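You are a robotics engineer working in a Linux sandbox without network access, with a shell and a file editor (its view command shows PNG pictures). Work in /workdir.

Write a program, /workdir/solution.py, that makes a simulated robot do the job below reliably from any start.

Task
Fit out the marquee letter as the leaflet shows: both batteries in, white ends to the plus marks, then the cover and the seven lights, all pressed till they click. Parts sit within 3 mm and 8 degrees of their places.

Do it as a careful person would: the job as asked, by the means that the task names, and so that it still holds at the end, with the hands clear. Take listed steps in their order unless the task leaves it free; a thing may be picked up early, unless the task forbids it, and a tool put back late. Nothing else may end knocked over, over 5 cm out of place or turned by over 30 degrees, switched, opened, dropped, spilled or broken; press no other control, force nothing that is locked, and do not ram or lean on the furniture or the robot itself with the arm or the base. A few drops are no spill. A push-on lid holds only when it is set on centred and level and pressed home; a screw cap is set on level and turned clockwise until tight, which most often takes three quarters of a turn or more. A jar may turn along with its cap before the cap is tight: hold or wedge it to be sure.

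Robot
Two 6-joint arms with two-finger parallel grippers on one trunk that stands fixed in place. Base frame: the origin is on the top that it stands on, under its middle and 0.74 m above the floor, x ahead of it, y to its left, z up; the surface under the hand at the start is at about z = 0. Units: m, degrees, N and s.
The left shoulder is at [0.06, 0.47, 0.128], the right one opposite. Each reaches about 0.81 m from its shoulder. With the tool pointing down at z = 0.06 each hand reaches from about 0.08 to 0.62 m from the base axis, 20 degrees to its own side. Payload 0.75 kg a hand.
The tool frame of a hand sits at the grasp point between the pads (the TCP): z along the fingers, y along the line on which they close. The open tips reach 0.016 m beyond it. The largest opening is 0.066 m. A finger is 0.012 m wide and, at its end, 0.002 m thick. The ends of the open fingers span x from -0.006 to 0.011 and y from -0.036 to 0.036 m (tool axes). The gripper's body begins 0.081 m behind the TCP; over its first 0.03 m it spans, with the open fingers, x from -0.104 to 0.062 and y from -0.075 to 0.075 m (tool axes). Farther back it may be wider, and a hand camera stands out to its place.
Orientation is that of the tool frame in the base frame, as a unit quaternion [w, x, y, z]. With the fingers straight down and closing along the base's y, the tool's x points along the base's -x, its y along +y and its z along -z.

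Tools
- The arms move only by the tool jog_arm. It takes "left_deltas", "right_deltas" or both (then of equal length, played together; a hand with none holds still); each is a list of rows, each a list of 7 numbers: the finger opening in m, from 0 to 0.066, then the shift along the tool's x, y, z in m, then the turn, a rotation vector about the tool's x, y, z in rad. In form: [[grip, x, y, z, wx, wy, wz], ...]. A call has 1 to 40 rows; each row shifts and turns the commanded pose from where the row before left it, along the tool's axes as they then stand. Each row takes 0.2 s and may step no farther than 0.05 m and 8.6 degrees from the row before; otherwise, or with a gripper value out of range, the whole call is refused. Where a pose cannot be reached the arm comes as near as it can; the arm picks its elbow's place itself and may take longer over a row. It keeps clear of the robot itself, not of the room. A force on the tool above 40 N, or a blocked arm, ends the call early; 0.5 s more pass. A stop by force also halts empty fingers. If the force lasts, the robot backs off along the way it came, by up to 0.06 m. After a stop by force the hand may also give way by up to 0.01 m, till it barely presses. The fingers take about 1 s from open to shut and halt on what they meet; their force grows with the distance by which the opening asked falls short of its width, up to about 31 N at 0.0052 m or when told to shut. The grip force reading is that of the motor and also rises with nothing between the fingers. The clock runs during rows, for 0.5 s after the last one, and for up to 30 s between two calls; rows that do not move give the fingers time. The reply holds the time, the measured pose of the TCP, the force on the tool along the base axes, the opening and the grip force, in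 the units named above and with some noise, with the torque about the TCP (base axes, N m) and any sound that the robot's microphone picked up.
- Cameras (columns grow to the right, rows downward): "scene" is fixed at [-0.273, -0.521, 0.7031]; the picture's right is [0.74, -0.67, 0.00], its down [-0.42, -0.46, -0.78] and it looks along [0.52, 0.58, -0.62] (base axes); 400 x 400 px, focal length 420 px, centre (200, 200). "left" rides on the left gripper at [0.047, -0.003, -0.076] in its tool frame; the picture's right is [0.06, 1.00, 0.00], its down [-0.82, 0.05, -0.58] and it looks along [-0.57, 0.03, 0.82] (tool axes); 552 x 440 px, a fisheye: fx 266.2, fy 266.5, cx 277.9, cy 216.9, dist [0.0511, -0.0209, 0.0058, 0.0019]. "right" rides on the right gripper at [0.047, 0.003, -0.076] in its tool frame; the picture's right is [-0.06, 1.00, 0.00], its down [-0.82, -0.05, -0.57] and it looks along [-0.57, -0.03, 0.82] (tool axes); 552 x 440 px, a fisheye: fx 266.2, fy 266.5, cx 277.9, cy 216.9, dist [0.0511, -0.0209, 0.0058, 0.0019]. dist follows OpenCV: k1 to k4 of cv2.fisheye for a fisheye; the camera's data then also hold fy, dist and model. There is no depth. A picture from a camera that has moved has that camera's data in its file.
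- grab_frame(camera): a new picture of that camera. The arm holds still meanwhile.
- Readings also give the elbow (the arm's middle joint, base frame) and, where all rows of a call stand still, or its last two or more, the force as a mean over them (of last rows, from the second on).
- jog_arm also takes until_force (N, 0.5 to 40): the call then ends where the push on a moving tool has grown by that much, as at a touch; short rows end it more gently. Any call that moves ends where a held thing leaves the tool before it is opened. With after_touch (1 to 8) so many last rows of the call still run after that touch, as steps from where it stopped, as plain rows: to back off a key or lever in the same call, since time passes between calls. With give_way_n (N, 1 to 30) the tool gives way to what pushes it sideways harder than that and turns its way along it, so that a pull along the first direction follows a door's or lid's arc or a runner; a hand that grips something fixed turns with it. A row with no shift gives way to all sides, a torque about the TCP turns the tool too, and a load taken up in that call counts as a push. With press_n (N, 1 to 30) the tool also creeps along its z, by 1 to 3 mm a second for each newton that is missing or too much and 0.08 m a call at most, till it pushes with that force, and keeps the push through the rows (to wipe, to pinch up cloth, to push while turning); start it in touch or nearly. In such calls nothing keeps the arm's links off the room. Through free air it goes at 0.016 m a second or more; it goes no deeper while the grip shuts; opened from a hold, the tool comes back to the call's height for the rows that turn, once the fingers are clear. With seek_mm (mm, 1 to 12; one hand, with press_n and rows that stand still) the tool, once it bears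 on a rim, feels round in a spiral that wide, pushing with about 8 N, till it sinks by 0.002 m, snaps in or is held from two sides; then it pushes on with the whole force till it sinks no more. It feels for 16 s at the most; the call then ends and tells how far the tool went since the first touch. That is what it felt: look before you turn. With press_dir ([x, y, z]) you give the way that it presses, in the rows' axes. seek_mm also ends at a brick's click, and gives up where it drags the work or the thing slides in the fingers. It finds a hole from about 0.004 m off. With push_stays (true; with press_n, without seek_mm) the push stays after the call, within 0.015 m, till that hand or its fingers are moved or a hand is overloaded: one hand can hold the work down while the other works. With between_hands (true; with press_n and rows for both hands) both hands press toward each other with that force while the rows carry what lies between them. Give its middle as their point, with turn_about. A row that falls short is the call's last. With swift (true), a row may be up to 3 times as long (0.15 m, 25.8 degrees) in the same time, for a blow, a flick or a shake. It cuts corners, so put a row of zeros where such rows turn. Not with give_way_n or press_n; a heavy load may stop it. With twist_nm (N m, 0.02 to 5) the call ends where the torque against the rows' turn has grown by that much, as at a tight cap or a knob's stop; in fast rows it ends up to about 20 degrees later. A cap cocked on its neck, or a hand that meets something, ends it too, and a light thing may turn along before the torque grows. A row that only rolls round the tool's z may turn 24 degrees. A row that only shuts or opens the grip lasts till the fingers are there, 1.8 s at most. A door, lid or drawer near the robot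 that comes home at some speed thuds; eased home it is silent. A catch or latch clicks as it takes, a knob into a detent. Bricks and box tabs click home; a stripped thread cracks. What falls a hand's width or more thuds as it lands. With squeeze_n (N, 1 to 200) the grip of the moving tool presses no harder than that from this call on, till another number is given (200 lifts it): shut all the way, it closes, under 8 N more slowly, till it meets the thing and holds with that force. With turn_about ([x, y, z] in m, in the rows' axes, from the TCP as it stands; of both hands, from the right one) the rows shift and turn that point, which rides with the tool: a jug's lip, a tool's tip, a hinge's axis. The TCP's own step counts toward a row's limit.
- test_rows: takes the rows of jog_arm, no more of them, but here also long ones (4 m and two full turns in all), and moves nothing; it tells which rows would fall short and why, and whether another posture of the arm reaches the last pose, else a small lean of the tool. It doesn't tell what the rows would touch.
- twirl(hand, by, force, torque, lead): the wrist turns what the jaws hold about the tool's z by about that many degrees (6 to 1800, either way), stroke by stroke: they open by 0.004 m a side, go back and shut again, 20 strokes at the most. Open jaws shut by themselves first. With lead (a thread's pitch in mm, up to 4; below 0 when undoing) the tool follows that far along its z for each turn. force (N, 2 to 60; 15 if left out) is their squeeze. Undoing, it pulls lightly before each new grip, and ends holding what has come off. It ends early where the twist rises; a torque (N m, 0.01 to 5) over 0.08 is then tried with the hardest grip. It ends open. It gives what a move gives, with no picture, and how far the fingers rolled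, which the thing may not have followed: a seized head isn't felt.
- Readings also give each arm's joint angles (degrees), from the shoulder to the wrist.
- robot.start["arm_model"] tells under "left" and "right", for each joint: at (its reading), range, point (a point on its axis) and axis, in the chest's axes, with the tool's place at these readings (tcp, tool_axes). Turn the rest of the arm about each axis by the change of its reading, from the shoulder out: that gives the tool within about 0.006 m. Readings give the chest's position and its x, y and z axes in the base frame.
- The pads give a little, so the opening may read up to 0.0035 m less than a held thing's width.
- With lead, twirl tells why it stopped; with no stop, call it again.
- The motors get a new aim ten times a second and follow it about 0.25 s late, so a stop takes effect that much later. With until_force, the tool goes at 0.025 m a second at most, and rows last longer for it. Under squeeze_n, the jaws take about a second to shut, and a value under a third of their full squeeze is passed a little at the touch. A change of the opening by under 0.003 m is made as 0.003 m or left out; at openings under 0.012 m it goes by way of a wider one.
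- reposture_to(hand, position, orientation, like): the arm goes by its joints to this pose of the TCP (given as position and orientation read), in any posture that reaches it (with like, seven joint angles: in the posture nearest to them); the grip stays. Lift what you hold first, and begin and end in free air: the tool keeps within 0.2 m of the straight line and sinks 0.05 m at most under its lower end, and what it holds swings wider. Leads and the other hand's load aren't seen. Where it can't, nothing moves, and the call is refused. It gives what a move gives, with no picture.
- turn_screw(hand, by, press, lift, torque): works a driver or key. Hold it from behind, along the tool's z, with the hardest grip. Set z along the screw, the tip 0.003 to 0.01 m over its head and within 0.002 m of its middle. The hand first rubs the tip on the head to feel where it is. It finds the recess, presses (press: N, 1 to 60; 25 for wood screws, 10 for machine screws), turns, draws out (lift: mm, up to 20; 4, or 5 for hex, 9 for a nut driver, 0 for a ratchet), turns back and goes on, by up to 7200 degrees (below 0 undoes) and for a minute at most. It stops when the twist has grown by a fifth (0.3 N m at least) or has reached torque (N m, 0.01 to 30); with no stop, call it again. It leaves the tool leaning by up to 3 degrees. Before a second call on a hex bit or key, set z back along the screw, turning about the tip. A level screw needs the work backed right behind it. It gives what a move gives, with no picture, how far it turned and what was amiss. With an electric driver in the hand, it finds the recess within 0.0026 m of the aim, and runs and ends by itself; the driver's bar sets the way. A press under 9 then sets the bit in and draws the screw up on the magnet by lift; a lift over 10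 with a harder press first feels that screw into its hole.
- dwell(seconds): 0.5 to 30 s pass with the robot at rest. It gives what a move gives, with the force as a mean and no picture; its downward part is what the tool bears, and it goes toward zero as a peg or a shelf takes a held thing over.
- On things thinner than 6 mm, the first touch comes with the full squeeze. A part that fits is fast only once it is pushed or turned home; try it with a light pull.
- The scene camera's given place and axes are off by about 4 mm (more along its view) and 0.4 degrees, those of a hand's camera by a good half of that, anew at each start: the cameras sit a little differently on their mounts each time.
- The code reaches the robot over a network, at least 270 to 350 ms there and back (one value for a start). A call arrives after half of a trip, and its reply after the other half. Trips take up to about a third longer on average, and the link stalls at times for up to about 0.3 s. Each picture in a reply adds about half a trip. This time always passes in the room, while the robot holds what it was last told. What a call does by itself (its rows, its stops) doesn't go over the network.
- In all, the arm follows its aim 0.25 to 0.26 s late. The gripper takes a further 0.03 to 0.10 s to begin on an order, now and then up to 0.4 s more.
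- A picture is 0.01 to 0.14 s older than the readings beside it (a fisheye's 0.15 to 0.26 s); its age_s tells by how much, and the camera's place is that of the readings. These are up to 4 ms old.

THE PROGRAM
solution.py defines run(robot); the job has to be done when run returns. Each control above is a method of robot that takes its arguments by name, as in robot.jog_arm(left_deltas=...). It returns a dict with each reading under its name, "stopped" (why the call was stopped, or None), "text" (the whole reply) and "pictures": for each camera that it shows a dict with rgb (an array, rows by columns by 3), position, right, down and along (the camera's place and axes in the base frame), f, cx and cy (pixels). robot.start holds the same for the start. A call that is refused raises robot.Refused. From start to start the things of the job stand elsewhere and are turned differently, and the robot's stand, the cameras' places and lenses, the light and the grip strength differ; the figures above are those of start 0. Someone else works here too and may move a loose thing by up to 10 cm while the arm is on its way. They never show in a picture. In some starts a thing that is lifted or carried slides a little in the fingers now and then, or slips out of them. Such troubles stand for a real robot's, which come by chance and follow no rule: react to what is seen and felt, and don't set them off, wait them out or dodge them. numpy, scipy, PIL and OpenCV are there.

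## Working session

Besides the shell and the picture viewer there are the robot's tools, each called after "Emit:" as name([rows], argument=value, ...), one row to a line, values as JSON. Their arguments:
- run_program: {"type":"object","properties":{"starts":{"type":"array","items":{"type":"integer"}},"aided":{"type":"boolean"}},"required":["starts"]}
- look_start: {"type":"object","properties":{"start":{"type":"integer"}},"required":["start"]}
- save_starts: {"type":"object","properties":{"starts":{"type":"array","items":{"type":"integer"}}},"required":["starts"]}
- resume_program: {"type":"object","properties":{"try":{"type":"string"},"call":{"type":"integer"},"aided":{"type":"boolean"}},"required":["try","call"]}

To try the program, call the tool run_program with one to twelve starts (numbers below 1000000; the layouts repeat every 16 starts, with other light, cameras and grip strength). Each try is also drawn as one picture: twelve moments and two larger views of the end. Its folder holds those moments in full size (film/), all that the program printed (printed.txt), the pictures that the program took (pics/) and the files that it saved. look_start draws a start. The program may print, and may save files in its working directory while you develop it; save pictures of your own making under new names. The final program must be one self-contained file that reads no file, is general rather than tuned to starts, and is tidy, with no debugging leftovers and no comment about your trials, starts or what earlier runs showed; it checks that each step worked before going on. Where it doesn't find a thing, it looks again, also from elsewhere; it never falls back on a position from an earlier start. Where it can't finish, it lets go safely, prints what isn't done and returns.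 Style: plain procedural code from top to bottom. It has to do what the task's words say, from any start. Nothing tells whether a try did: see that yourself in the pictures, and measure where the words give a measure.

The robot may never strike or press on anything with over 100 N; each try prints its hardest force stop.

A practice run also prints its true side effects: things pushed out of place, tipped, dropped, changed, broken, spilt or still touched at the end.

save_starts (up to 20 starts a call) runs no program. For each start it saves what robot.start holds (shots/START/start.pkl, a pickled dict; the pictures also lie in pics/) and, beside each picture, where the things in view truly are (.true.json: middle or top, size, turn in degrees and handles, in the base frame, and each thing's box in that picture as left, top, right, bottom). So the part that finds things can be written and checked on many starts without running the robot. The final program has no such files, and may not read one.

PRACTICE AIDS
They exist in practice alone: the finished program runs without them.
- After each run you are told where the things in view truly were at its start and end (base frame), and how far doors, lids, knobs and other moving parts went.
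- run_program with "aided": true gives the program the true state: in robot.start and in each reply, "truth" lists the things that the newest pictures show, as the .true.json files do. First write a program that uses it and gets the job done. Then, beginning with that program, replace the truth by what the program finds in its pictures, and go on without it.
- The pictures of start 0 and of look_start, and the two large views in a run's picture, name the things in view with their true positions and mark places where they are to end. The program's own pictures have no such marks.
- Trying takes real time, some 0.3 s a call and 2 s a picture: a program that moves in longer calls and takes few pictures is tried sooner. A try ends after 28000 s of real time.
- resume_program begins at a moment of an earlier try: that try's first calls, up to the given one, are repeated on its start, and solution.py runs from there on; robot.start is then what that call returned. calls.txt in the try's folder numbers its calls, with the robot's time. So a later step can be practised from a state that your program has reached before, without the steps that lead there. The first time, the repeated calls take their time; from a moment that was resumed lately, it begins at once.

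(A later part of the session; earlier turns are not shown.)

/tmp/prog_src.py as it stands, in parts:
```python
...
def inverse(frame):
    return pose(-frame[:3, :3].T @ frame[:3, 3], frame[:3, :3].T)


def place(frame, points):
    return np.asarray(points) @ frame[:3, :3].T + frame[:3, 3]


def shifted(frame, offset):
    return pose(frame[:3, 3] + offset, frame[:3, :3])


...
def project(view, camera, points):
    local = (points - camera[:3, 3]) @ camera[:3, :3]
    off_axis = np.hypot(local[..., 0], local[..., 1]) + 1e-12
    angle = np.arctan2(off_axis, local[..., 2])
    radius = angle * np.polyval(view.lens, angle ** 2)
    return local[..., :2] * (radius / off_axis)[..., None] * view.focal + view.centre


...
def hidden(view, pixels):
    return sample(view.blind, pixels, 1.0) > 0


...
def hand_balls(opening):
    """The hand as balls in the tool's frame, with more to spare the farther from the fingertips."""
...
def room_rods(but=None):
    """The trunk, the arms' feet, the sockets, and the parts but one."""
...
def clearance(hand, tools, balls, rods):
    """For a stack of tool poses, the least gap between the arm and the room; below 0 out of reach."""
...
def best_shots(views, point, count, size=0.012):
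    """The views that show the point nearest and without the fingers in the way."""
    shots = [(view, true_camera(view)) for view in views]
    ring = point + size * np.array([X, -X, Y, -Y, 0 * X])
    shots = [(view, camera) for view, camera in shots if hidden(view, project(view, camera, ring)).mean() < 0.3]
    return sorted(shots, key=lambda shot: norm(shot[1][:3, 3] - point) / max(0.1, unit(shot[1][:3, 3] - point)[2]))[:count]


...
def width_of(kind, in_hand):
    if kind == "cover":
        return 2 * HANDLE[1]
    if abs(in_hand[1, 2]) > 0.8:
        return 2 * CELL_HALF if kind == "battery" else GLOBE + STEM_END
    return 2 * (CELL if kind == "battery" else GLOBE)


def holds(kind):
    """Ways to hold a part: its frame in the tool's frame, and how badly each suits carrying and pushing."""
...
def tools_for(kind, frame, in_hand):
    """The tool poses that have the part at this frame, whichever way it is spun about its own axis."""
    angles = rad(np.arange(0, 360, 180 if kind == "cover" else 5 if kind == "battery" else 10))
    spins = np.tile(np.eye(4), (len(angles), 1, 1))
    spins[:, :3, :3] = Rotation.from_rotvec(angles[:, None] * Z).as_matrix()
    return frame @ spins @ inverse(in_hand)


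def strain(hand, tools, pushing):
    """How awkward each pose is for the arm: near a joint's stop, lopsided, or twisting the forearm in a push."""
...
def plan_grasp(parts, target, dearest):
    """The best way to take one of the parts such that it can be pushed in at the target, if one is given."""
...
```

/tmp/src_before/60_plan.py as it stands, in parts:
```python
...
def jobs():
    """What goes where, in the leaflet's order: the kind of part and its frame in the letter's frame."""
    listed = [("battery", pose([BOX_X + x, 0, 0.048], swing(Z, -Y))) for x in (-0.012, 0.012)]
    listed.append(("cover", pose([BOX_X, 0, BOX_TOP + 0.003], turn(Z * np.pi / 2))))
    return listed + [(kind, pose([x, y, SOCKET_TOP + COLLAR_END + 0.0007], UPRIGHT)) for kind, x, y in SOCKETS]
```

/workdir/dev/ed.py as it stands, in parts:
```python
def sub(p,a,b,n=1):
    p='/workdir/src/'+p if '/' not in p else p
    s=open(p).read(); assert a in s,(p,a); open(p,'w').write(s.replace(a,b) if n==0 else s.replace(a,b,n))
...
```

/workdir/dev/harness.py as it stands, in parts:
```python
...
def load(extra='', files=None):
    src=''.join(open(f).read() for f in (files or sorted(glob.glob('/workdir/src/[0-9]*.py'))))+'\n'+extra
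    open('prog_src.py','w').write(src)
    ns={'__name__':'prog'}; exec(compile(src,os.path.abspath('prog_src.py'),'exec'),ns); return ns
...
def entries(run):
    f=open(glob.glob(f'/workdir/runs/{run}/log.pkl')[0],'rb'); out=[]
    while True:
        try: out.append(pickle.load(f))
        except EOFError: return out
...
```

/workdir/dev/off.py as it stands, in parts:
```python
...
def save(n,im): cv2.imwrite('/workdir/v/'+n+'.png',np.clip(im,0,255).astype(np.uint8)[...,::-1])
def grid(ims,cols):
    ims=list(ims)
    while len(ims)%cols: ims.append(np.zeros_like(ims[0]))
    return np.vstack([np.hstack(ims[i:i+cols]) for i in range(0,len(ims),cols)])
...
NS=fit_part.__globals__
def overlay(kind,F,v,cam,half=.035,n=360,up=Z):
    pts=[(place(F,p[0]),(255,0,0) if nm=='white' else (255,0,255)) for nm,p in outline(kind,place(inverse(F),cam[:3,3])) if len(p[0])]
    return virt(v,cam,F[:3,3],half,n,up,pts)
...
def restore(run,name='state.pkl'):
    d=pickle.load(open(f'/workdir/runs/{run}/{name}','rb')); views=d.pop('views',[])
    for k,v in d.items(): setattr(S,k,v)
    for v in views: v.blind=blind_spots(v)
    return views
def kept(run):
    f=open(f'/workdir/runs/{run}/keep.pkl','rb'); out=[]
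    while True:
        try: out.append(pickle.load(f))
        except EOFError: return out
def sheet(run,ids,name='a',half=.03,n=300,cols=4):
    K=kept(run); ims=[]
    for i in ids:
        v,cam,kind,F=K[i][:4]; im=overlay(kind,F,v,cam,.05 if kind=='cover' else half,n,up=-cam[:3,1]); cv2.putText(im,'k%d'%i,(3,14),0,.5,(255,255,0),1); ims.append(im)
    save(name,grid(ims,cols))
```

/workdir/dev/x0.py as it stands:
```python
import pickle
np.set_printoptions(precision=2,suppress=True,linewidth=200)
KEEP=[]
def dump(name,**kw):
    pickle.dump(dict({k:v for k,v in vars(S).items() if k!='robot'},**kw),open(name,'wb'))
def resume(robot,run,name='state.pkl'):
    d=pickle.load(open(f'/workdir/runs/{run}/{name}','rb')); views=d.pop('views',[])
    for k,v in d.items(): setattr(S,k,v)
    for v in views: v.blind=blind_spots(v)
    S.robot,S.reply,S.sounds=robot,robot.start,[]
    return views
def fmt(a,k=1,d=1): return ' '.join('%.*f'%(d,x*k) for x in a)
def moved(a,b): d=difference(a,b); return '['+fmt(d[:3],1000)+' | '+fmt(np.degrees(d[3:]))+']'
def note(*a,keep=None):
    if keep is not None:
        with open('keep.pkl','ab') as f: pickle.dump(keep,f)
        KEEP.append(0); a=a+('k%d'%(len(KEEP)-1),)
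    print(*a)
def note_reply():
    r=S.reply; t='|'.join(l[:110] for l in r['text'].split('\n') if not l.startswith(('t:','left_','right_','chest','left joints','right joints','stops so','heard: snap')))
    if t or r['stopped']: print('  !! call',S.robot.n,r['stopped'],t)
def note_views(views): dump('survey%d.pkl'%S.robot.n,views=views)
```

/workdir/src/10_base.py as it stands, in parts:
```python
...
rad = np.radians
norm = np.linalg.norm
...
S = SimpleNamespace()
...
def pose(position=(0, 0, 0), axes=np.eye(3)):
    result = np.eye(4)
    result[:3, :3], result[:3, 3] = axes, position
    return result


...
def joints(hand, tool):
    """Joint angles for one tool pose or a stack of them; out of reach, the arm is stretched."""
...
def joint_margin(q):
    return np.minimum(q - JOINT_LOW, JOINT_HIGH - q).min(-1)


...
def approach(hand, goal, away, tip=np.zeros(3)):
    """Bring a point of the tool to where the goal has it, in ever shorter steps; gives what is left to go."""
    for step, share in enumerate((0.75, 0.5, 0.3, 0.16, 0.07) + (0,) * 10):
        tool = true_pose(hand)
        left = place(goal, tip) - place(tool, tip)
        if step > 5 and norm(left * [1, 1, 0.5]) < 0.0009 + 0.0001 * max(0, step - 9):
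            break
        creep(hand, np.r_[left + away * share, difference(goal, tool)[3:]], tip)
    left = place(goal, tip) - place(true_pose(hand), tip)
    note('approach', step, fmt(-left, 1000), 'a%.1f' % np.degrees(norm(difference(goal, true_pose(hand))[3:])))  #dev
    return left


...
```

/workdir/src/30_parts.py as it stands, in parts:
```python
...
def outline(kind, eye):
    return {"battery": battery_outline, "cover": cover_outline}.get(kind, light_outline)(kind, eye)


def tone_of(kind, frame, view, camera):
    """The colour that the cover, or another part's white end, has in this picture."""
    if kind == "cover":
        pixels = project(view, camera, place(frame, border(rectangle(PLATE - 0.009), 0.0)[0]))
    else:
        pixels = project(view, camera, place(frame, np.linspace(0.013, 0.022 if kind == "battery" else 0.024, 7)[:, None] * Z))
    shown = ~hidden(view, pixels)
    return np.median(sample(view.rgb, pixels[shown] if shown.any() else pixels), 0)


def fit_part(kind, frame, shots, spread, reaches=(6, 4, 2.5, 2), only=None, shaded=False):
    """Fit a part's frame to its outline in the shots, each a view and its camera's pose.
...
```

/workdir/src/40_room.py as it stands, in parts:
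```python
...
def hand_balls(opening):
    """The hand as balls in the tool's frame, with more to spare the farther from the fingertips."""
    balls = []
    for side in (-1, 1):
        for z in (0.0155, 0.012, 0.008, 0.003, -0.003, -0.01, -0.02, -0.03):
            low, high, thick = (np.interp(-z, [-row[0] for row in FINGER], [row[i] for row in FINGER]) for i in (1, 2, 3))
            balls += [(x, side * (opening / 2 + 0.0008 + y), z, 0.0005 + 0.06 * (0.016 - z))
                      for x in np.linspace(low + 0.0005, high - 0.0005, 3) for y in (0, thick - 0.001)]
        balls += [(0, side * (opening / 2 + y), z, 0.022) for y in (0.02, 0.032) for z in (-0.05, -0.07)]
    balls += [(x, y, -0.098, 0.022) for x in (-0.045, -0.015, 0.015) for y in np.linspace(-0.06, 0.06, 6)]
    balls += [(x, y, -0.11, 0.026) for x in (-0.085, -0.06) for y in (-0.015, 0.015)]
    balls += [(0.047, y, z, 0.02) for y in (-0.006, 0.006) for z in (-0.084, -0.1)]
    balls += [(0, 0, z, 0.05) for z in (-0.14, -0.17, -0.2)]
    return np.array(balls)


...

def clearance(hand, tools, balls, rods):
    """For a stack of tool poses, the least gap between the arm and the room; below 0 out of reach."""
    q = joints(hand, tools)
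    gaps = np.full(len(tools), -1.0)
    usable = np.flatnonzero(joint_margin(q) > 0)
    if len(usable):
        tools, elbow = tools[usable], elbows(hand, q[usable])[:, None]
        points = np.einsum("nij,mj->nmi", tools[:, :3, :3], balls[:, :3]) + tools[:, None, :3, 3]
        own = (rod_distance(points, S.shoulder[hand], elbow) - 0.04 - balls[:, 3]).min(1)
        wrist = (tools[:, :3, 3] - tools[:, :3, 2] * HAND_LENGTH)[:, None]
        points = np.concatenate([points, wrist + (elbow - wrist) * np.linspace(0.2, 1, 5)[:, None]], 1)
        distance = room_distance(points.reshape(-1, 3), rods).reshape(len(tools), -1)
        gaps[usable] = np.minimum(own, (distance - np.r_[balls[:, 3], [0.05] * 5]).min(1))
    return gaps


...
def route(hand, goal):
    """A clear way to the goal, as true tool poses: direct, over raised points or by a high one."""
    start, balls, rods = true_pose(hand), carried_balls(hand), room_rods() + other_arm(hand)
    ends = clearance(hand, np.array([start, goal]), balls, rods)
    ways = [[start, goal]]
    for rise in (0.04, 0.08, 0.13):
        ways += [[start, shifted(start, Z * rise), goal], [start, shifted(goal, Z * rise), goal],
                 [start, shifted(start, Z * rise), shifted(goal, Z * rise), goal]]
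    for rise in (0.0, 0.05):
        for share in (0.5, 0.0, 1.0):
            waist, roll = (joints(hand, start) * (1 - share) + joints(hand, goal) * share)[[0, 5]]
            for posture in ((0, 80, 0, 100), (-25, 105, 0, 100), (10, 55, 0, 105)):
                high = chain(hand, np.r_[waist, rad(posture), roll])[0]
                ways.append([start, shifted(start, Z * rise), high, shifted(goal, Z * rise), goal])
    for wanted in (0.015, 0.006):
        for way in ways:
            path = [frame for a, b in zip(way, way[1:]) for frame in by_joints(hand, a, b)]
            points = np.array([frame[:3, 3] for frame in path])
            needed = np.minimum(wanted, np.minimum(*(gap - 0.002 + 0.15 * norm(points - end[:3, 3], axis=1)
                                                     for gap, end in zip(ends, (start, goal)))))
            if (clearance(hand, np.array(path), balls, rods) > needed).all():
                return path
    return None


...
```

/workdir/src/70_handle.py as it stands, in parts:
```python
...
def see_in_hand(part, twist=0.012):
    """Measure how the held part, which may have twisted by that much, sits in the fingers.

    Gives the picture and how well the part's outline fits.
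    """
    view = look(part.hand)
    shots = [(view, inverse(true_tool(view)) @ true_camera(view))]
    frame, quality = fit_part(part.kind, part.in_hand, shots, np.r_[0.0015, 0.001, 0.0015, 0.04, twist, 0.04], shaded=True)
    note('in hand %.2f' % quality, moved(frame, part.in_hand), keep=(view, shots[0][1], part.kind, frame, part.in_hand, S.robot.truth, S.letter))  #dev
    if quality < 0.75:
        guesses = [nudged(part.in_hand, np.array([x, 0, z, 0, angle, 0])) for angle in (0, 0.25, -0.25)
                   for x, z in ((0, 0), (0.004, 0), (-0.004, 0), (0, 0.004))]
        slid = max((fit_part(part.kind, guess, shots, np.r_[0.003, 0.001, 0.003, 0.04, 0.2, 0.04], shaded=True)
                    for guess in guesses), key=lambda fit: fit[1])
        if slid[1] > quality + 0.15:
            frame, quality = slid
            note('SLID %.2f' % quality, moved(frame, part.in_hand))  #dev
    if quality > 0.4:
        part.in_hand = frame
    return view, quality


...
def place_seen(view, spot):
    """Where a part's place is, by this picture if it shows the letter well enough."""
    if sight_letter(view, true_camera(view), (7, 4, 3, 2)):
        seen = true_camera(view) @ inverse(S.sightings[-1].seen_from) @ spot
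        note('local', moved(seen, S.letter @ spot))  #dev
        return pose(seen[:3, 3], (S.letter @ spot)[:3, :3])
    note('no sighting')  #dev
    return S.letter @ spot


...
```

```bash
cd /workdir && cat src/20_letter.py; grep -h "^local" runs/022*/out.txt | awk '{print}' | tr '\n' ';' | cut -c1-3500
```

```text
# ---------------------------------------------------------------- pictures

def project(view, camera, points):
    local = (points - camera[:3, 3]) @ camera[:3, :3]
    off_axis = np.hypot(local[..., 0], local[..., 1]) + 1e-12
    angle = np.arctan2(off_axis, local[..., 2])
    radius = angle * np.polyval(view.lens, angle ** 2)
    return local[..., :2] * (radius / off_axis)[..., None] * view.focal + view.centre


def rays(view, camera, pixels):
    flat = (pixels - view.centre) / view.focal
    radius = angle = norm(flat, axis=-1, keepdims=True)
    for _ in range(6):
        angle = radius / np.polyval(view.lens, angle ** 2)
    return np.concatenate([unit(flat) * np.sin(angle), np.cos(angle)], -1) @ camera[:3, :3].T


def sample(image, pixels, outside=0.0):
    if image.ndim == 3:
        return np.stack([sample(image[..., i], pixels, outside) for i in range(image.shape[2])], -1)
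    return map_coordinates(image, [pixels[..., 1], pixels[..., 0]], np.float32, order=1, cval=outside)


def hidden(view, pixels):
    return sample(view.blind, pixels, 1.0) > 0


def channel(rgb, name, tone=None):
    """A grey value in which things of the named colour stand out; white and dark may be given as a tone."""
    if name == "dark":
        ratios = np.log((rgb + 8) / (tone + 8))
        brighter = ratios.mean(-1, keepdims=True)
        return -70 * np.sqrt(0.003 + np.maximum(brighter[..., 0], 0) ** 2 + 25 * ((ratios - brighter) ** 2).sum(-1))
    if name == "white" and tone is not None:
        grey = (rgb - tone).mean(-1, keepdims=True)
        return -np.sqrt(16 + grey[..., 0] ** 2 + 3 * ((rgb - tone - grey) ** 2).sum(-1))
    if name == "white":
        return rgb.min(-1)
    return rgb @ np.array({"red": (1, -0.5, -0.5), "pale": (0, 0.5, 0.5), "yellow": (0, 1, -1), "green": (-0.6, 1, -0.4),
                           "blue": (-0.5, -0.5, 1), "battery": (0.5, -1, 0.5)}[name], np.float32)


def blind_spots(view):
    """The pixels that show the hand's own fingers, or nothing."""
    rows, columns = np.indices(view.rgb.shape[:2])
    blind = (np.hypot(columns - view.centre[0], rows - view.centre[1]) > 288).astype(np.uint8)
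    camera = inverse(true_tool(view)) @ true_camera(view)
    for side in (-1, 1):
        for near, far in zip(FINGER, FINGER[1:]):
            corners = [(x, side * (view.width / 2 + y), z) for z, low, high, thick in (near, far)
                       for x in np.linspace(low, high, 4) for y in np.linspace(0, thick, 4)]
            outline = cv2.convexHull(project(view, camera, np.array(corners)).round().astype(np.int32))
            cv2.fillConvexPoly(blind, outline, 1)
    return cv2.dilate(blind, np.ones((7, 7), np.uint8))


def read_camera(picture):
    axes = Rotation.from_matrix(np.array([picture["right"], picture["down"], picture["along"]]).T).as_matrix()
    return pose(picture["position"], axes)


def look(hand):
    picture = listen(S.robot.grab_frame(camera=hand))["pictures"][hand]
    view = SimpleNamespace(hand=hand, reading=read_camera(picture) @ inverse(S.mount[hand]), read_camera=read_camera(picture),
                           width=S.reply[hand + "_gripper_width"], rgb=np.asarray(picture["rgb"], np.uint8),
                           lens=np.r_[np.asarray(picture["dist"])[::-1], 1.0],
                           focal=np.array([picture["f"], picture["fy"]]), centre=np.array([picture["cx"], picture["cy"]]))
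    view.blind = blind_spots(view)
    return view


def find_edges(view, colour, pixels, normals, reach, least, tone=None):
    """Along each normal, the offset in pixels at which the colour rises most steeply."""
    offsets = np.arange(-reach - 2, reach + 2.01, 0.5)
    line = pixels[:, None] + normals[:, None] * offsets[:, None]
    beside = (-3, -1.5, 0, 1.5, 3) if colour == "dark" else (0,)
    rgb = np.mean([sample(view.rgb, line + normals[:, None, ::-1] * [-step, step]) for step in beside], 0)
    rise = 2 * gaussian_filter1d(channel(rgb, colour, tone), 1.5, axis=1, order=1)
    unseen = hidden(view, line)
    rise[unseen] = 0
    rows, best = np.arange(len(pixels)), np.argmax(rise[:, 4:-4], 1) + 4
    before, peak, after = (rise[rows, best + i] for i in (-1, 0, 1))
    found = (peak > least) & (peak >= before) & (peak >= after)
    found &= ~(unseen[rows, best - 2] | unseen[rows, best + 2] | unseen[:, len(offsets) // 2])
    return offsets[best] + np.clip(0.25 * (before - after) / (before - 2 * peak + after - 1e-9), -0.5, 0.5), found


def image_normals(view, camera, points, inward, tangents):
    pixels = project(view, camera, points)
    along = unit(project(view, camera, points + tangents * 1e-4) - pixels)
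    normals = along[:, ::-1] * [-1, 1]
    side = ((project(view, camera, points + inward * 1e-4) - pixels) * normals).sum(1)
    return pixels, normals * np.sign(side)[:, None]


# ---------------------------------------------------------------- the letter

# A finger's sections: place along the tool's z, extent along x, thickness.
FINGER = [(0.016, -0.0045, 0.0075, 0.002), (-0.03, -0.01, 0.015, 0.021), (-0.055, -0.016, 0.031, 0.05),
          (-0.081, -0.016, 0.031, 0.05)]

# In the letter's frame: origin on the table under its middle, x from the battery box to the H's top.
BOARD_TOP, FACE_TOP, SOCKET_TOP, BOX_TOP = 0.011, 0.035, 0.045, 0.0565
FACE = np.array([(-0.049, -0.076), (0.117, -0.076), (0.117, -0.03), (0.056, -0.03), (0.056, 0.03), (0.117, 0.03),
                 (0.117, 0.076), (-0.049, 0.076), (-0.049, 0.03), (0.012, 0.03), (0.012, -0.03), (-0.049, -0.03)])
PLINTH = np.array([(-0.117, -0.092), (-0.049, -0.092), (-0.049, 0.092), (-0.117, 0.092)])
BOX_X = -0.0822
SOCKETS = [("blue", 0.034, 0.0), ("green", 0.034, 0.053), ("green", 0.034, -0.053), ("yellow", 0.094, 0.053),
           ("yellow", -0.026, 0.053), ("yellow", 0.094, -0.053), ("yellow", -0.026, -0.053)]


def border(corners, height, gap=0.005):
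    """Points along a polygon that runs anticlockwise, and the inward direction at each."""
    points, inward = [], []
    for a, b in zip(corners, np.roll(corners, -1, 0)):
        length, along = norm(b - a), unit(b - a)
        for distance in np.linspace(0.003, length - 0.003, max(2, int(length / gap))):
            points.append([*(a + along * distance), height])
            inward.append([-along[1], along[0], 0])
    return np.array(points), np.array(inward)


def letter_edges(eye, fine):
    """The letter's edges that show well from the eye: points, inward directions, and which are red."""
    points, inward = border(FACE, FACE_TOP)
    keep = points[:, 0] > -0.044
    parts = [(points[keep], inward[keep], True)]
    if fine:
        points, inward = border(PLINTH, FACE_TOP)
        keep = (abs(points[:, 1]) > 0.045) & ((unit(eye - points) * inward).sum(1) > 0.05)
        parts.append((points[keep], inward[keep], False))
        angles = np.arange(12) * np.pi / 6
        outward = np.c_[np.cos(angles), np.sin(angles), 0 * angles]
        for job in S.jobs:
            if job.kind in LIGHTS and not job.done:
                parts.append(([*job.spot[:2, 3], SOCKET_TOP] + outward * 0.0039, outward, False))
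    return (np.vstack([part[0] for part in parts]), np.vstack([part[1] for part in parts]),
            np.concatenate([[part[2]] * len(part[0]) for part in parts]).astype(bool))


def sight_letter(view, camera, reaches=(12, 7, 4, 3, 2)):
    """Fit the camera's pose to the letter's edges and keep it as a sighting, if it fits well."""
    for reach in reaches:
        points, inward, is_red = letter_edges(place(inverse(S.letter), camera[:3, 3]), reach < 4)
        points, inward = place(S.letter, points), inward @ S.letter[:3, :3].T
        pixels, normals = image_normals(view, camera, points, inward, np.cross(inward, Z))
        offsets, found = np.where(is_red, find_edges(view, "red", pixels, normals, reach, 9),
                                  find_edges(view, "pale", pixels, normals, reach, 9))
        targets = pixels + normals * offsets[:, None]
        for iteration in range(4):
            now = project(view, camera, points)
            miss = ((targets - now) * normals).sum(1)
            slopes = np.stack([((project(view, nudged(camera, e * 1e-5), points) - now) * normals).sum(1) / 1e-5
                               for e in np.eye(6)], 1)
            scale = max(0.4, reach / 4 / (1 + iteration))
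            weights = found / (scale ** 2 + miss ** 2)
            normal = slopes.T @ (slopes * weights[:, None])
            damping = np.diag(np.r_[[0.002] * 3, [0.05] * 3] ** -2.0) * (10 if reach > 10 else 0.01)
            camera = nudged(camera, np.linalg.solve(normal + damping, slopes.T @ (weights * miss)))
    fits = (found > 0) & (abs(miss) < 0.6)
    if fits.sum() < max(70, 0.55 * (~hidden(view, pixels)).sum()):
        return False
    doubt = np.linalg.inv(normal / 2 + damping) + np.diag(np.r_[[0.0002] * 3, rad([0.04] * 3)] ** 2)
    S.sightings.append(SimpleNamespace(hand=view.hand, reading=view.reading, read_camera=view.read_camera,
                                       seen_from=inverse(S.letter) @ camera, certainty=np.linalg.inv(doubt)))
    calibrate()
    return True


def table_cells(cell):
    """Points all over the table: rows run along x, columns along y."""
    return np.stack(np.meshgrid(np.arange(-0.1, 0.62, cell), np.arange(-0.56, 0.56, cell), [0.0], indexing="ij"), -1)[:, :, 0]


def colours_at(view, points):
    """The colours that the picture has at the points, and which of them it shows."""
    pixels = project(view, true_camera(view), points)
    return sample(view.rgb, pixels), ~hidden(view, pixels)


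def spot_letter(view):
    """The letter's rough pose: the best match of its red face, with the paler end as the plinth."""
    cell, size = 0.003, 101
    cells = table_cells(cell)
    rgb, seen = colours_at(view, cells + Z * FACE_TOP)
    red = ((channel(rgb, "red") > 0.5 * rgb[..., 0] + 8) & seen).astype(np.float32)
    best, guess = 0.5, None
    for yaw in rad(np.arange(0, 180, 4)):
        face = np.zeros((size, size), np.float32)
        corners = (FACE @ turn(Z * yaw)[:2, :2].T / cell + size // 2).round().astype(np.int32)
        cv2.fillPoly(face, [corners[:, ::-1].copy()], 1.0)
        score = cv2.filter2D(red, -1, 2 * face - cv2.dilate(face, np.ones((11, 11)))) / face.sum()
        where = np.unravel_index(score.argmax(), score.shape)
        if score[where] > best:
            best, guess = score[where], pose(cells[where], turn(Z * yaw))
    if guess is None:
        return None
    guesses = [guess, guess @ pose(X * 2 * SOCKETS[0][1], turn(Z * np.pi))]
    strip = np.array([(x, y, FACE_TOP) for x in np.linspace(-0.066, -0.054, 4) for y in np.linspace(-0.084, 0.084, 40) if abs(y) > 0.044])
    rgb, seen = colours_at(view, np.array([place(frame, strip) for frame in guesses]))
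    if seen.sum(1).min() < 20:
        return None
    ends = [np.median(channel(rgb[i][seen[i]], "white")) for i in range(2)]
    return guesses[np.argmax(ends)] if max(ends) > 1.2 * min(ends) else None
local [0.4 -0.1 -0.3 | 0.0 -0.3 0.1];local [-0.1 0.1 -0.4 | 0.0 -0.1 0.0];local [-0.1 -0.6 -0.3 | -0.1 -0.2 0.0];local [-0.1 -0.2 -0.3 | -0.1 -0.2 0.0];local [-0.2 -0.6 0.2 | -0.0 -0.0 0.0];local [-0.3 0.1 0.1 | -0.1 0.0 -0.0];local [0.1 1.0 -0.4 | -0.0 -0.1 0.3];local [0.3 0.6 0.1 | -0.0 0.2 0.2];local [0.9 0.1 -0.2 | -0.2 0.1 0.0];local [0.6 -0.3 -0.1 | -0.1 0.1 -0.0];local [1.0 0.2 -0.1 | 0.2 0.0 0.0];local [0.0 -0.3 -0.5 | 0.1 -0.3 0.1];local [0.2 -0.7 -0.3 | 0.1 -0.1 0.4];local [0.2 -0.8 -0.4 | -0.1 -0.2 0.3];local [0.1 -0.0 0.4 | -0.1 -0.0 0.4];local [-0.3 0.0 0.2 | -0.0 -0.0 0.4];local [0.2 -0.2 0.2 | -0.0 0.0 0.1];local [0.1 0.1 0.2 | -0.1 0.1 0.0];local [0.0 0.3 0.3 | -0.1 -0.0 -0.2];local [0.5 0.5 -0.4 | 0.0 -0.0 -0.1];local [0.2 0.1 0.1 | 0.0 -0.0 -0.1];local [0.3 0.6 0.0 | 0.0 -0.1 -0.3];local [0.1 -0.7 -0.1 | -0.1 -0.2 0.2];local [-0.0 -0.3 0.3 | -0.1 0.1 0.5];local [0.2 2.1 -2.1 | 0.6 -0.9 -1.1];local [-0.4 1.1 -1.0 | 0.3 -0.5 -0.5];local [-0.4 0.0 -0.0 | -0.0 0.0 0.2];local [0.1 0.7 0.0 | 0.0 0.0 0.1];local [-0.3 0.2 0.2 | -0.0 0.2 -0.1];local [0.3 0.5 0.1 | -0.2 0.0 0.3];local [0.4 0.3 0.2 | -0.2 0.1 0.0];local [-0.1 0.1 0.3 | -0.1 -0.0 0.1];local [0.3 -0.2 -0.3 | -0.0 -0.2 0.0];local [0.3 -0.3 -0.1 | -0.0 -0.1 0.1];local [0.4 -0.7 -0.4 | -0.1 -0.2 0.1];local [-0.3 -0.1 0.1 | -0.0 -0.0 0.0];local [-0.4 -0.0 0.2 | 0.0 0.0 0.2];local [0.2 0.6 -0.0 | 0.0 0.1 0.2];local [0.4 0.7 0.4 | -0.2 0.2 0.1];local [0.5 0.0 0.2 | -0.1 -0.0 -0.1];local [0.8 0.4 -0.2 | 0.1 0.0 0.1];local [0.2 -0.4 -0.3 | 0.0 -0.3 0.1];local [0.2 -1.0 -0.2 | 0.1 -0.1 0.4];local [0.2 -1.1 -0.4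 | -0.0 -0.1 0.4];local [-0.7 -0.4 0.3 | -0.0 0.0 0.1];local [-0.4 -0.5 0.1 | 0.1 -0.0 0.1];local [-0.4 -0.2 -0.1 | -0.0 -0.0 -0.2];local [0.2 -0.1 -0.3 | 0.1 -0.3 0.1];local [0.1 0.3 -0.0 | 0.0 -0.1 0.0];local [-0.4 0.5 -0.2 | -0.1 -0.1 -0.1];local [-0.3 0.4 0.1 | 0.0 0.1 -0.0];local [0.2 -0.3 0.3 | -0.1 -0.0 -0.2];local [-0.0 0.0 0.2 | 0.0 0.0 -0.1];local [0.1 0.2 0.3 | -0.1 0.1 0.0];local [0.5 0.3 -0.3 | 0.0 0.0 0.1];
```

```bash
cd /workdir && ls runs/022_start50/ && cat > dev/a.py <<'E'
from off import *
import glob,time
fs=sorted(int(f.split('survey')[1][:-4]) for f in glob.glob('/workdir/runs/022_start50/survey*'))
v1=restore('022_start50','survey%d.pkl'%fs[0]); p=[p for p in S.parts if norm(p.frame[:2,3]-[.239,-.156])<.01][0]
print(place(inverse(S.letter),p.frame[:3,3]),p.frame[:3,2])
sh=best_shots(v1,p.frame[:3,3],2)
ims=[overlay('yellow',p.frame,v,c,.08,400) for v,c in sh]
g=plan_grasp([p],None,np.inf); print(g)
v2=restore('022_start50','survey%d.pkl'%fs[1]); q=S.parts[0]
ims+=[overlay('yellow',q.frame,v,c,.08,400) for v,c in best_shots(v2,q.frame[:3,3],1)]
save('a',grid(ims,3))
S.parts=[p]; t=time.time()
print(plan_grasp([p],None,np.inf),time.time()-t)
E
python dev/a.py
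```

```text
calls.txt
film
film.png
keep.pkl
log.pkl
out.txt
pics
printed.txt
prog_src.py
solution.py
state.pkl
survey559.pkl
survey61.pkl
[-0.11 -0.1   0.02] [ 0.94  0.26 -0.23]
None
None 10.54117488861084
```

View /workdir/v/a.png

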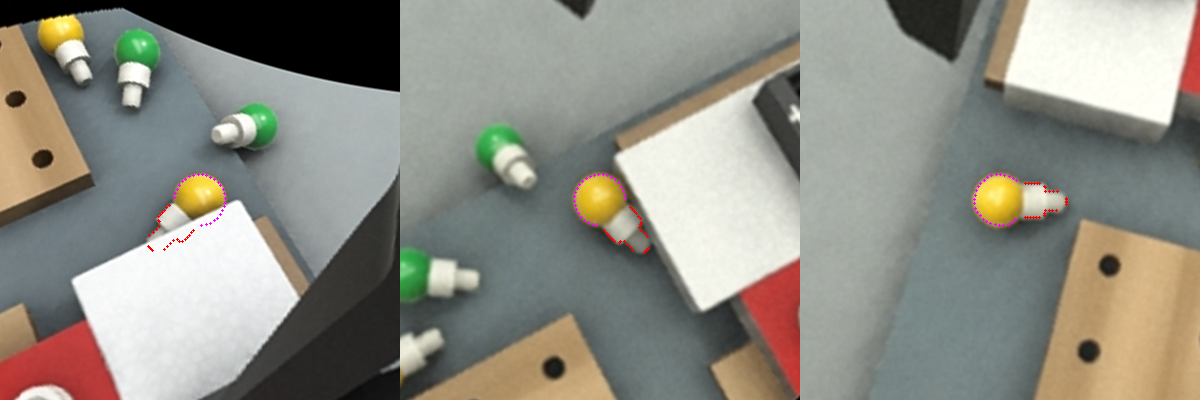

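```bash
cd /workdir && ls shots | tr '\n' ' '; cat dev/t_plan.py; python - <<'E'
import json,glob
for s in (2,18,34):
    for f in glob.glob(f'/workdir/shots/{s}/pics/*scene.true.json'):
        d=json.load(open(f)); d=d if isinstance(d,list) else d.get('things',d)
        print(s,[(t['name'][:6],t.get('middle')) for t in d if 'light' in t['name']])
E
```

```text
0 1 10 11 12 13 14 15 2 3 4 5 6 7 8 9 import sys; sys.path.insert(0,'/workdir/dev')
from off import *
import time
NS['note']=lambda *a,**k:None
for run in sys.argv[1:]:
    views=restore(run); S.parts=[p for k in KINDS for p in find_parts(k,views)]
    t0=time.time(); line=[]
    for kind,F in jobs():
        T=S.letter@F; mine=[p for p in S.parts if p.kind==kind]; b=plan_grasp(mine,T,GOOD_COST); tag=''
        if b is None:
            b=plan_grasp(mine,None,np.inf)
            if b is None: p=mine[0]; line.append('%s NONE%s'%(kind[:3],np.round(p.frame[:2,3],2)))
            else:
                p=b.part; p.hand=b.hand; p.in_hand=inverse(b.tool)@p.frame; S.parts=without(S.parts,p); t1=time.time(); tool=plan_rest(p,T); tag='RE(%s %.1f %.0fs)'%(b.hand[0],b.cost,time.time()-t1)
                if tool is None: line.append(tag+'NOREST'); b=None
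                else:
                    p.frame=tool@p.in_hand; b=plan_grasp([p],T,GOOD_COST)
                    if b is None: line.append(tag+'BAD')
        if b is not None:
            p=b.part; ih=inverse(b.tool)@p.frame; line.append('%s%s %s %.1f a%d%s'%(tag,kind[:3],b.hand[0],b.cost,np.degrees(np.arctan2(ih[0,2],ih[2,2])),'n' if b.opening<width_of(kind,b.in_hand)+.01 else ''))
        S.parts=[q for q in S.parts if q is not p]; p.frame=T; S.fitted.append(p)
    print(run[9:],'%.0fs'%(time.time()-t0),'|'.join(line),flush=True)
2 [('yellow', None), ('yellow', None), ('yellow', None), ('yellow', None), ('green ', None), ('green ', None), ('blue g', None)]
```

```bash
cd /workdir && python - <<'E'
import json,glob
d=json.load(open(glob.glob('/workdir/shots/2/pics/*scene.true.json')[0]))
print(json.dumps(d)[:700])
E
ls runs | tr '\n' ' '; grep -h survey runs/019_start34/out.txt | head -2; python - <<'E'
import sys; sys.path.insert(0,'/workdir/dev')
import harness,glob
for r in glob.glob('/workdir/runs/*_start2')+glob.glob('/workdir/runs/*_start18')+glob.glob('/workdir/runs/*_start34'):
    try:
        import pickle
        e=pickle.load(open(r+'/log.pkl','rb'))
        print(r,[(t['name'][:3],t.get('middle') or t) for t in e[2].get('truth',[]) if 'light' in t['name']][:1])
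    except Exception as x: print(r,x)
E
```

```text
{"time_s": 0.0, "things": [{"name": "purple battery", "centre": [0.188, 0.187, 0.007], "size": [0.05, 0.014, 0.014], "yaw": -100.0, "tilt": 0, "foot_top_z": [0.0, 0.014], "box": [139, 208, 154, 223]}, {"name": "purple battery", "centre": [0.337, 0.087, 0.018], "size": [0.05, 0.014, 0.014], "yaw": 68.0, "tilt": 0, "foot_top_z": [0.011, 0.025], "box": [206, 192, 220, 207]}, {"name": "battery cover", "centre": [0.412, 0.108, 0.021], "size": [0.068, 0.058, 0.019], "yaw": 31.0, "tilt": 0, "foot_top_z": [0.011, 0.03], "box": [212, 171, 237, 190]}, {"name": "yellow globe light", "centre": [0.243, -0.151, 0.02], "size": [0.021, 0.021, 0.038], "yaw": -86.0, "tilt": 77, "foot_top_z": [0.001, 0.038], "
002_start1 003_start0 004_start0 004_start16 005_start0 006_start0 007_start0 008_start0 009_start1 009_start2 010_start0 010_start1 010_start2 010_start3 010_start4 010_start5 010_start6 010_start7 011_start10 011_start11 011_start12 011_start13 011_start14 011_start15 011_start18 011_start21 011_start7 011_start8 011_start9 012_start1 013_start1 014_start1 015_start1 016_start1 017_start1 018_start1 019_start32 019_start34 019_start35 019_start36 019_start39 019_start44 020_start32 020_start35 020_start39 020_start44 021_start32 021_start39 021_start44 022_start48 022_start49 022_start50 022_start51 022_start52 022_start53 survey [('bat', '343 84 19'), ('bat', '195 186 10'), ('blu', '378 -208 22'), ('gre', '231 -235 22'), ('gre', '198 -181 11'), ('yel', '258 -262 23'), ('yel', '333 -253 41'), ('yel', '185 -306 12'), ('yel', '240 -155 23')]
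survey [('cov', '418 105 17'), ('blu', '378 -208 23'), ('gre', '231 -235 22'), ('gre', '199 -181 12'), ('yel', '333 -253 41'), ('yel', '258 -262 23'), ('yel', '185 -306 12'), ('yel', '240 -155 22')]
/workdir/runs/010_start2 []
/workdir/runs/009_start2 []
/workdir/runs/011_start18 []
/workdir/runs/019_start34 [('yel', {'name': 'yellow globe light', 'centre': [0.244, -0.151, 0.02], 'size': [0.021, 0.021, 0.038], 'yaw': -86.0, 'tilt': 77, 'foot_top_z': [0.001, 0.038]})]
```

```bash
cd /workdir && cat > dev/a.py <<'E'
from off import *
import glob,time
v1=restore('022_start50','survey61.pkl'); p=[p for p in S.parts if norm(p.frame[:2,3]-[.239,-.156])<.01][0]
print(place(inverse(S.letter),p.frame[:3,3])*1000,S.letter[:3,3]*1000)
for j in S.jobs[:-1]: j.done=True
S.parts=[p]
rods=room_rods(p)
for off in (0,0.002,0.004,0.005):
  res=[]
  for hand in HANDS:
    for ih,loose,weak in holds('yellow'):
      for sg in ((1,-1) if off else (1,)):
        h=shifted(ih,Y*off*sg)
        tools=tools_for('yellow',p.frame,h); c=strain(hand,tools,False); ok=np.isfinite(c)
        if not ok.any(): continue
        g=clearance(hand,tools[ok],hand_balls(width_of('yellow',ih)+.006),rods)
        i=g.argmax(); res.append((round(g[i]*1000,1),hand,round(c[ok][i],1),np.round(ih[:3,3]*1000,1).tolist(),np.round(ih[:3,2],2).tolist(),np.round(tools[ok][i][:3,2],2).tolist()))
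  print(off); [print('  ',r) for r in sorted(res,reverse=True)[:5]]
E
python dev/a.py
```

```text
[-106.39 -103.57   22.71] [346.25 -52.76   0.  ]
0
   (np.float64(-0.6), 'right', np.float64(0.1), [-2.0, 8.5, 8.0], [0.0, -0.98, 0.17], [-0.12, 0.27, -0.96])
   (np.float64(-0.8), 'right', np.float64(0.1), [5.0, -8.5, 8.0], [0.0, 0.98, 0.17], [-0.12, 0.27, -0.96])
   (np.float64(-1.5), 'right', np.float64(4.1), [1.5, 0.0, 12.5], [0.52, 0.42, 0.74], [0.59, 0.02, -0.81])
   (np.float64(-1.5), 'right', np.float64(4.1), [1.5, 0.0, 12.5], [-0.52, -0.42, 0.74], [0.59, 0.02, -0.81])
   (np.float64(-1.6), 'right', np.float64(5.9), [1.5, 0.0, 12.5], [-0.64, -0.42, 0.64], [0.56, -0.24, -0.79])
0.002
   (np.float64(-0.3), 'right', np.float64(5.9), [1.5, 0.0, 12.5], [-0.52, -0.42, 0.74], [0.63, -0.08, -0.77])
   (np.float64(-0.4), 'right', np.float64(0.1), [5.0, -8.5, 8.0], [0.0, 0.98, 0.17], [-0.12, 0.27, -0.96])
   (np.float64(-0.4), 'right', np.float64(0.1), [-2.0, 8.5, 8.0], [0.0, -0.98, 0.17], [-0.12, 0.27, -0.96])
   (np.float64(-0.5), 'right', np.float64(7.7), [1.5, 0.0, 12.5], [0.52, 0.42, 0.74], [0.67, -0.18, -0.72])
   (np.float64(-0.6), 'right', np.float64(7.7), [1.5, 0.0, 12.5], [0.61, 0.42, 0.67], [0.63, -0.3, -0.72])
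0.004
   (np.float64(0.4), 'right', np.float64(7.6), [1.5, 0.0, 12.5], [0.43, 0.42, 0.8], [0.7, -0.06, -0.71])
   (np.float64(0.2), 'right', np.float64(9.0), [1.5, 0.0, 12.5], [0.31, 0.42, 0.85], [0.75, -0.01, -0.66])
   (np.float64(0.2), 'right', np.float64(9.0), [1.5, 0.0, 12.5], [-0.31, -0.42, 0.85], [0.75, -0.01, -0.66])
   (np.float64(0.0), 'right', np.float64(9.0), [1.5, 0.0, 12.5], [-0.52, -0.42, 0.74], [0.71, -0.27, -0.65])
   (np.float64(-0.1), 'right', np.float64(4.8), [1.5, 0.0, 12.5], [0.0, -0.42, 0.91], [0.71, 0.52, -0.48])
0.005
   (np.float64(1.0), 'right', np.float64(9.0), [1.5, 0.0, 12.5], [0.31, 0.42, 0.85], [0.75, -0.01, -0.66])
   (np.float64(1.0), 'right', np.float64(9.0), [1.5, 0.0, 12.5], [-0.31, -0.42, 0.85], [0.75, -0.01, -0.66])
   (np.float64(0.4), 'right', np.float64(9.0), [1.5, 0.0, 12.5], [0.16, 0.42, 0.89], [0.75, 0.16, -0.64])
   (np.float64(0.4), 'right', np.float64(4.8), [1.5, 0.0, 12.5], [0.0, -0.42, 0.91], [0.71, 0.52, -0.48])
   (np.float64(0.3), 'right', np.float64(7.6), [1.5, 0.0, 12.5], [0.43, 0.42, 0.8], [0.7, -0.06, -0.71])
```

```bash
cd /workdir && cat dev/ed.py; cat > dev/a.py <<'E'
from off import *
import glob
for run in sorted(glob.glob('/workdir/runs/022*')):
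    E_=harness.entries(run.split('/')[-1]); fz=[]
    for i,(n,kw,r) in enumerate(E_[:-9]):
        if n!='jog_arm': continue
        h='left' if 'left_deltas' in kw else 'right'; rows=np.array(kw[h+'_deltas'])
        # creep calls that come within 8 calls before a closing of the fingers
        nxt=[E_[j][1].get(h+'_deltas',[[1]])[0][0] for j in range(i+1,i+9)]
        if rows[0,0]>0 and 0.0 in nxt and len(rows)<=6: fz.append(r[h+'_mean force'][2] if h+'_mean force' in r else r[h+'_contact_force'][2])
    print(run[-7:],len(fz),np.percentile(fz,[0,5,50,95,99,100]))
E
python dev/a.py; grep -h -A1 "^grip" runs/022*/out.txt | grep -c "in hand"; for f in runs/022*/out.txt runs/019*/out.txt; do awk -v f=$f '/^grip/{n=0} /^in hand/{n++; if(n==2){gsub(/[\[\]|]/,""); if ($4*$4+$5*$5+$6*$6>2.2 || $8*$8>2) print f,$0}}' $f; done
```

```text
def sub(p,a,b,n=1):
    p='/workdir/src/'+p if '/' not in p else p
    s=open(p).read(); assert a in s,(p,a); open(p,'w').write(s.replace(a,b) if n==0 else s.replace(a,b,n))
def cut(p,a,b,new):
    p='/workdir/src/'+p if '/' not in p else p
    s=open(p).read(); i=s.index(a); j=s.index(b,i) if b else len(s); open(p,'w').write(s[:i]+new+s[j:])
start48 83 [-3.23 -2.29  1.72  2.31  2.43  2.59]
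start49 73 [-3.39 -2.78  1.75  2.26  2.4   2.47]
start50 90 [-3.46 -2.95  1.64  2.25  4.57  5.12]
start51 101 [-2.91 -2.68  1.82  2.44  3.07  4.07]
start52 59 [-2.96 -2.46  1.56  2.19  2.39  2.56]
start53 78 [-2.9  -2.25  1.6   2.12  2.48  3.  ]
66
runs/022_start50/out.txt in hand 0.56 0.5 0.1 -1.6  -0.2 0.3 0.1 k27
runs/022_start50/out.txt in hand 0.85 -0.2 0.2 1.5  0.8 -0.3 -0.6 k37
runs/022_start51/out.txt in hand 0.84 0.6 -0.0 -1.4  0.0 0.3 -0.0 k31
runs/022_start52/out.txt in hand 0.66 0.2 0.1 -1.5  -0.3 0.2 0.2 k14
runs/019_start44/out.txt in hand 0.98 0.1 0.1 0.2  0.2 1.8 0.1 loose 1.00 0.1 0.1 0.4  0.1 2.3 0.1 k11
```

```bash
cd /workdir && cat > dev/e1.py <<'E'
import sys; sys.path.insert(0,'/workdir/dev')
from ed import *
# contact in the approach
sub('10_base.py','''        if step > 5 and norm(left * [1, 1, 0.5]) < 0.0009 + 0.0001 * max(0, step - 9):
            break
''','''        touches = step > 0 and S.reply[hand + "_contact_force"][2] > 10
        if touches or (step > 5 and norm(left * [1, 1, 0.5]) < 0.0009 + 0.0001 * max(0, step - 9)):
            break
''')
sub('10_base.py','''in ever shorter steps; gives what is left to go."""''','''in ever shorter steps, unless it touches something first.

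    Gives what is left to go.
    """''')
# denser fingers
sub('40_room.py','''        for z in (0.0155, 0.012, 0.008, 0.003, -0.003, -0.01, -0.02, -0.03):
            low, high, thick = (np.interp(-z, [-row[0] for row in FINGER], [row[i] for row in FINGER]) for i in (1, 2, 3))
            balls += [(x, side * (opening / 2 + 0.0008 + y), z, 0.0005 + 0.06 * (0.016 - z))
                      for x in np.linspace(low + 0.0005, high - 0.0005, 3) for y in (0, thick - 0.001)]
''','''        for z in (0.0155, 0.012, 0.008, 0.003, -0.003, -0.01, -0.017, -0.024, -0.031):
            low, high, thick = (np.interp(-z, [-row[0] for row in FINGER], [row[i] for row in FINGER]) for i in (1, 2, 3))
            corners = [(x, y) for x in np.linspace(low + 0.0005, high - 0.0005, 3) for y in (0, thick - 0.001)]
            flanks = [(x, y) for x in (low, high) for y in np.linspace(0, thick - 0.001, int(thick / 0.007) + 2)[1:-1]]
            balls += [(x, side * (opening / 2 + 0.0008 + y), z, 0.0005 + 0.06 * (0.016 - z)) for x, y in corners + flanks]
''')
# a start beyond the joints' margins
sub('40_room.py','''def clearance(hand, tools, balls, rods):
    """For a stack of tool poses, the least gap between the arm and the room; below 0 out of reach."""''','''def clearance(hand, tools, balls, rods, margin=0.0):
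    """For a stack of tool poses, the least gap between the arm and the room; below 0 with a joint past its margin."""''')
sub('40_room.py','np.flatnonzero(joint_margin(q) > 0)','np.flatnonzero(joint_margin(q) > margin)')
sub('40_room.py','''    ends = clearance(hand, np.array([start, goal]), balls, rods)
''','''    margin = min(0.0, joint_margin(joints(hand, start)) - rad(1))
    ends = clearance(hand, np.array([start, goal]), balls, rods, margin)
''')
sub('40_room.py','if (clearance(hand, np.array(path), balls, rods) > needed).all():','if (clearance(hand, np.array(path), balls, rods, margin) > needed).all():')
# local correction
sub('70_handle.py','''        return pose(seen[:3, 3], (S.letter @ spot)[:3, :3])''','''        return shifted(S.letter @ spot, np.clip((seen - S.letter @ spot)[:3, 3], -0.0012, 0.0012))''')
# slid
sub('30_parts.py','''def tone_of(''','''def outline_length(kind, frame, view, camera):
    """How many points of the part's outline the picture would show."""
    points = np.vstack([edge[0] for _, edge in outline(kind, place(inverse(frame), camera[:3, 3]))])
    return (~hidden(view, project(view, camera, place(frame, points)))).sum()


def tone_of(''')
sub('70_handle.py','''        slid = max((fit_part(part.kind, guess, shots, np.r_[0.003, 0.001, 0.003, 0.04, 0.2, 0.04], shaded=True)
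                    for guess in guesses), key=lambda fit: fit[1])
        if slid[1] > quality + 0.15:
            frame, quality = slid
''','''        fits = [fit_part(part.kind, guess, shots, np.r_[0.003, 0.001, 0.003, 0.04, 0.2, 0.04], shaded=True) for guess in guesses]
        # A fit must not win merely by hiding some of the part from view.
        length = max(outline_length(part.kind, frame, *shots[0]), 1)
        merits = [fit[1] * min(1.0, outline_length(part.kind, fit[0], *shots[0]) / length) for fit in fits]
        if max(merits) > quality + 0.15:
            frame, quality = fits[np.argmax(merits)]
''')
E
python dev/e1.py; cat > dev/a.py <<'E'
from off import *
import glob,time
NS['note']=lambda *a,**k: print('     ',*a) if a[0].startswith('SLID') else None
n=0
for run in sorted(glob.glob('/workdir/runs/022*')):
    run=run.split('/')[-1]; restore(run)
    for i,k in enumerate(kept(run)):
        if len(k)==7:
            v,cam,kind,F,prior=k[:5]
            NS['look']=lambda h:v; NS['true_tool']=lambda v:np.eye(4); NS['true_camera']=lambda v:cam
            p=SimpleNamespace(hand=v.hand,kind=kind,in_hand=prior)
            q0=fit_part(kind,prior,[(v,cam)],np.r_[0.0015, 0.001, 0.0015, 0.04, 0.012, 0.04],shaded=True)[1]
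            if q0<.75:
                print(run,i,kind,'%.2f'%q0); see_in_hand(p)
E
python dev/a.py
```

```text
022_start48 12 cover 0.38Traceback (most recent call last):
  File "/workdir/dev/a.py", line 14, in <module>
    print(run,i,kind,'%.2f'%q0); see_in_hand(p)
                                 ~~~~~~~~~~~^^^
  File "/tmp/prog_src.py", line 1299, in see_in_hand
    note('in hand %.2f' % quality, moved(frame, part.in_hand), keep=(view, shots[0][1], part.kind, frame, part.in_hand, S.robot.truth, S.letter))  #dev
                                                                                                                        ^^^^^^^
AttributeError: 'types.SimpleNamespace' object has no attribute 'robot'
```

```bash
cd /workdir && sed -i 's/^n=0/S.robot=SimpleNamespace(truth=None)/' dev/a.py && python dev/a.py | tr '\n' ';' | sed 's/022_start//g'
```

```text
48 12 cover 0.38;      SLID 0.80 [2.5 0.3 -1.2 | 0.3 -9.7 -0.7];48 13 cover 0.46;      SLID 0.84 [-3.0 -0.4 0.9 | 0.3 4.6 1.0];48 16 blue 0.74;48 21 green 0.64;48 29 yellow 0.69;48 33 yellow 0.69;48 41 yellow 0.73;49 14 blue 0.68;49 18 green 0.59;49 22 green 0.56;      SLID 0.75 [0.7 0.3 -1.8 | 0.8 -0.6 -0.5];49 26 yellow 0.74;49 33 yellow 0.73;50 1 battery 0.73;      SLID 0.95 [0.4 -0.1 -3.6 | -0.0 2.8 -0.1];50 19 green 0.23;50 27 green 0.56;50 40 yellow 0.60;      SLID 0.79 [0.1 0.1 1.2 | -0.3 -3.7 -1.7];51 13 cover 0.72;51 20 blue 0.73;51 24 green 0.60;51 34 yellow 0.73;      SLID 0.90 [1.0 0.7 1.7 | -0.5 4.8 0.4];51 53 yellow 0.74;52 14 blue 0.66;52 18 green 0.72;      SLID 0.95 [-0.2 0.1 -0.7 | 0.2 4.5 -0.3];52 21 green 0.57;52 29 yellow 0.50;52 30 yellow 0.58;      SLID 0.85 [-0.6 0.1 1.2 | -0.9 23.3 0.6];53 14 blue 0.69;53 23 green 0.72;53 30 yellow 0.71;53 31 yellow 0.65;53 38 yellow 0.60;53 42 yellow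 0.72;
```

```bash
cd /workdir && cat > dev/a.py <<'E'
from off import *
restore('022_start48'); sheet('022_start48',[10,11,12,13,14,15],n=420,cols=3)
E
python dev/a.py; grep -A22 "call 170" runs/022_start48/out.txt | cut -c1-160
```

```text
===== cover left cost 0.1 direct call 170
refit 0.98 [0.2 -0.5 0.0 | 0.3 -0.2 -0.2] k9
approach 6 0.2 -0.6 -1.1 a0.1
grip 11.9
in hand 0.96 [0.9 0.5 0.0 | 0.4 0.1 -0.0] k10
in hand 0.86 [-0.0 -0.1 0.1 | -0.3 0.3 -0.2] k11
local [-0.1 -0.6 -0.3 | -0.1 -0.2 0.0]
put -73 30 75 -0 74 18 z 0.00 -0.01 -1.00
approach 8 -0.8 -0.2 -0.6 a0.2
push 5.4:4 5.0:8 4.7:9 4.4:8 4.3:11 3.4:11 2.6:15 2.5:14 2.4:18 2.4:20 2.2:22 2.2:24 2.2:24 2.1:28 2.1:28 2.1:31 side 1.4 -0.9 []
in hand 0.56 [-0.6 0.1 -0.4 | 0.3 -4.6 0.0] k12
SLID 0.80 [2.5 0.3 -1.2 | 0.3 -9.7 -0.7]
in hand 0.46 [0.2 -0.1 -0.5 | -0.0 0.1 0.0] k13
SLID 0.84 [-3.0 -0.4 0.9 | 0.3 4.6 1.0]
local [-0.1 -0.2 -0.3 | -0.1 -0.2 0.0]
put -74 34 69 2 81 16 z 0.01 0.08 -1.00
approach 6 0.3 -0.7 -0.5 a0.3
push 5.3:6 4.9:10 4.8:10 4.3:12 3.0:12 2.5:15 2.7:14 2.4:17 2.3:17 2.3:20 2.2:23 2.2:22 2.0:28 1.9:26 1.7:27 1.6:29 side 0.4 -0.5 []
in hand 0.80 [0.6 0.0 0.3 | 0.0 -2.6 -0.4] k14
===== press left call 238
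local [-0.2 -0.6 0.2 | -0.0 -0.0 0.0]
approach 6 0.3 -0.6 -0.4 a0.3
push 4.0:2 -0.3:2 -1.3:10 -1.3:10 -1.3:10 -1.4:13 -1.4:12 -1.5:13 -1.7:17 -2.4:17 side 0.6 -1.0 ['snap']
```

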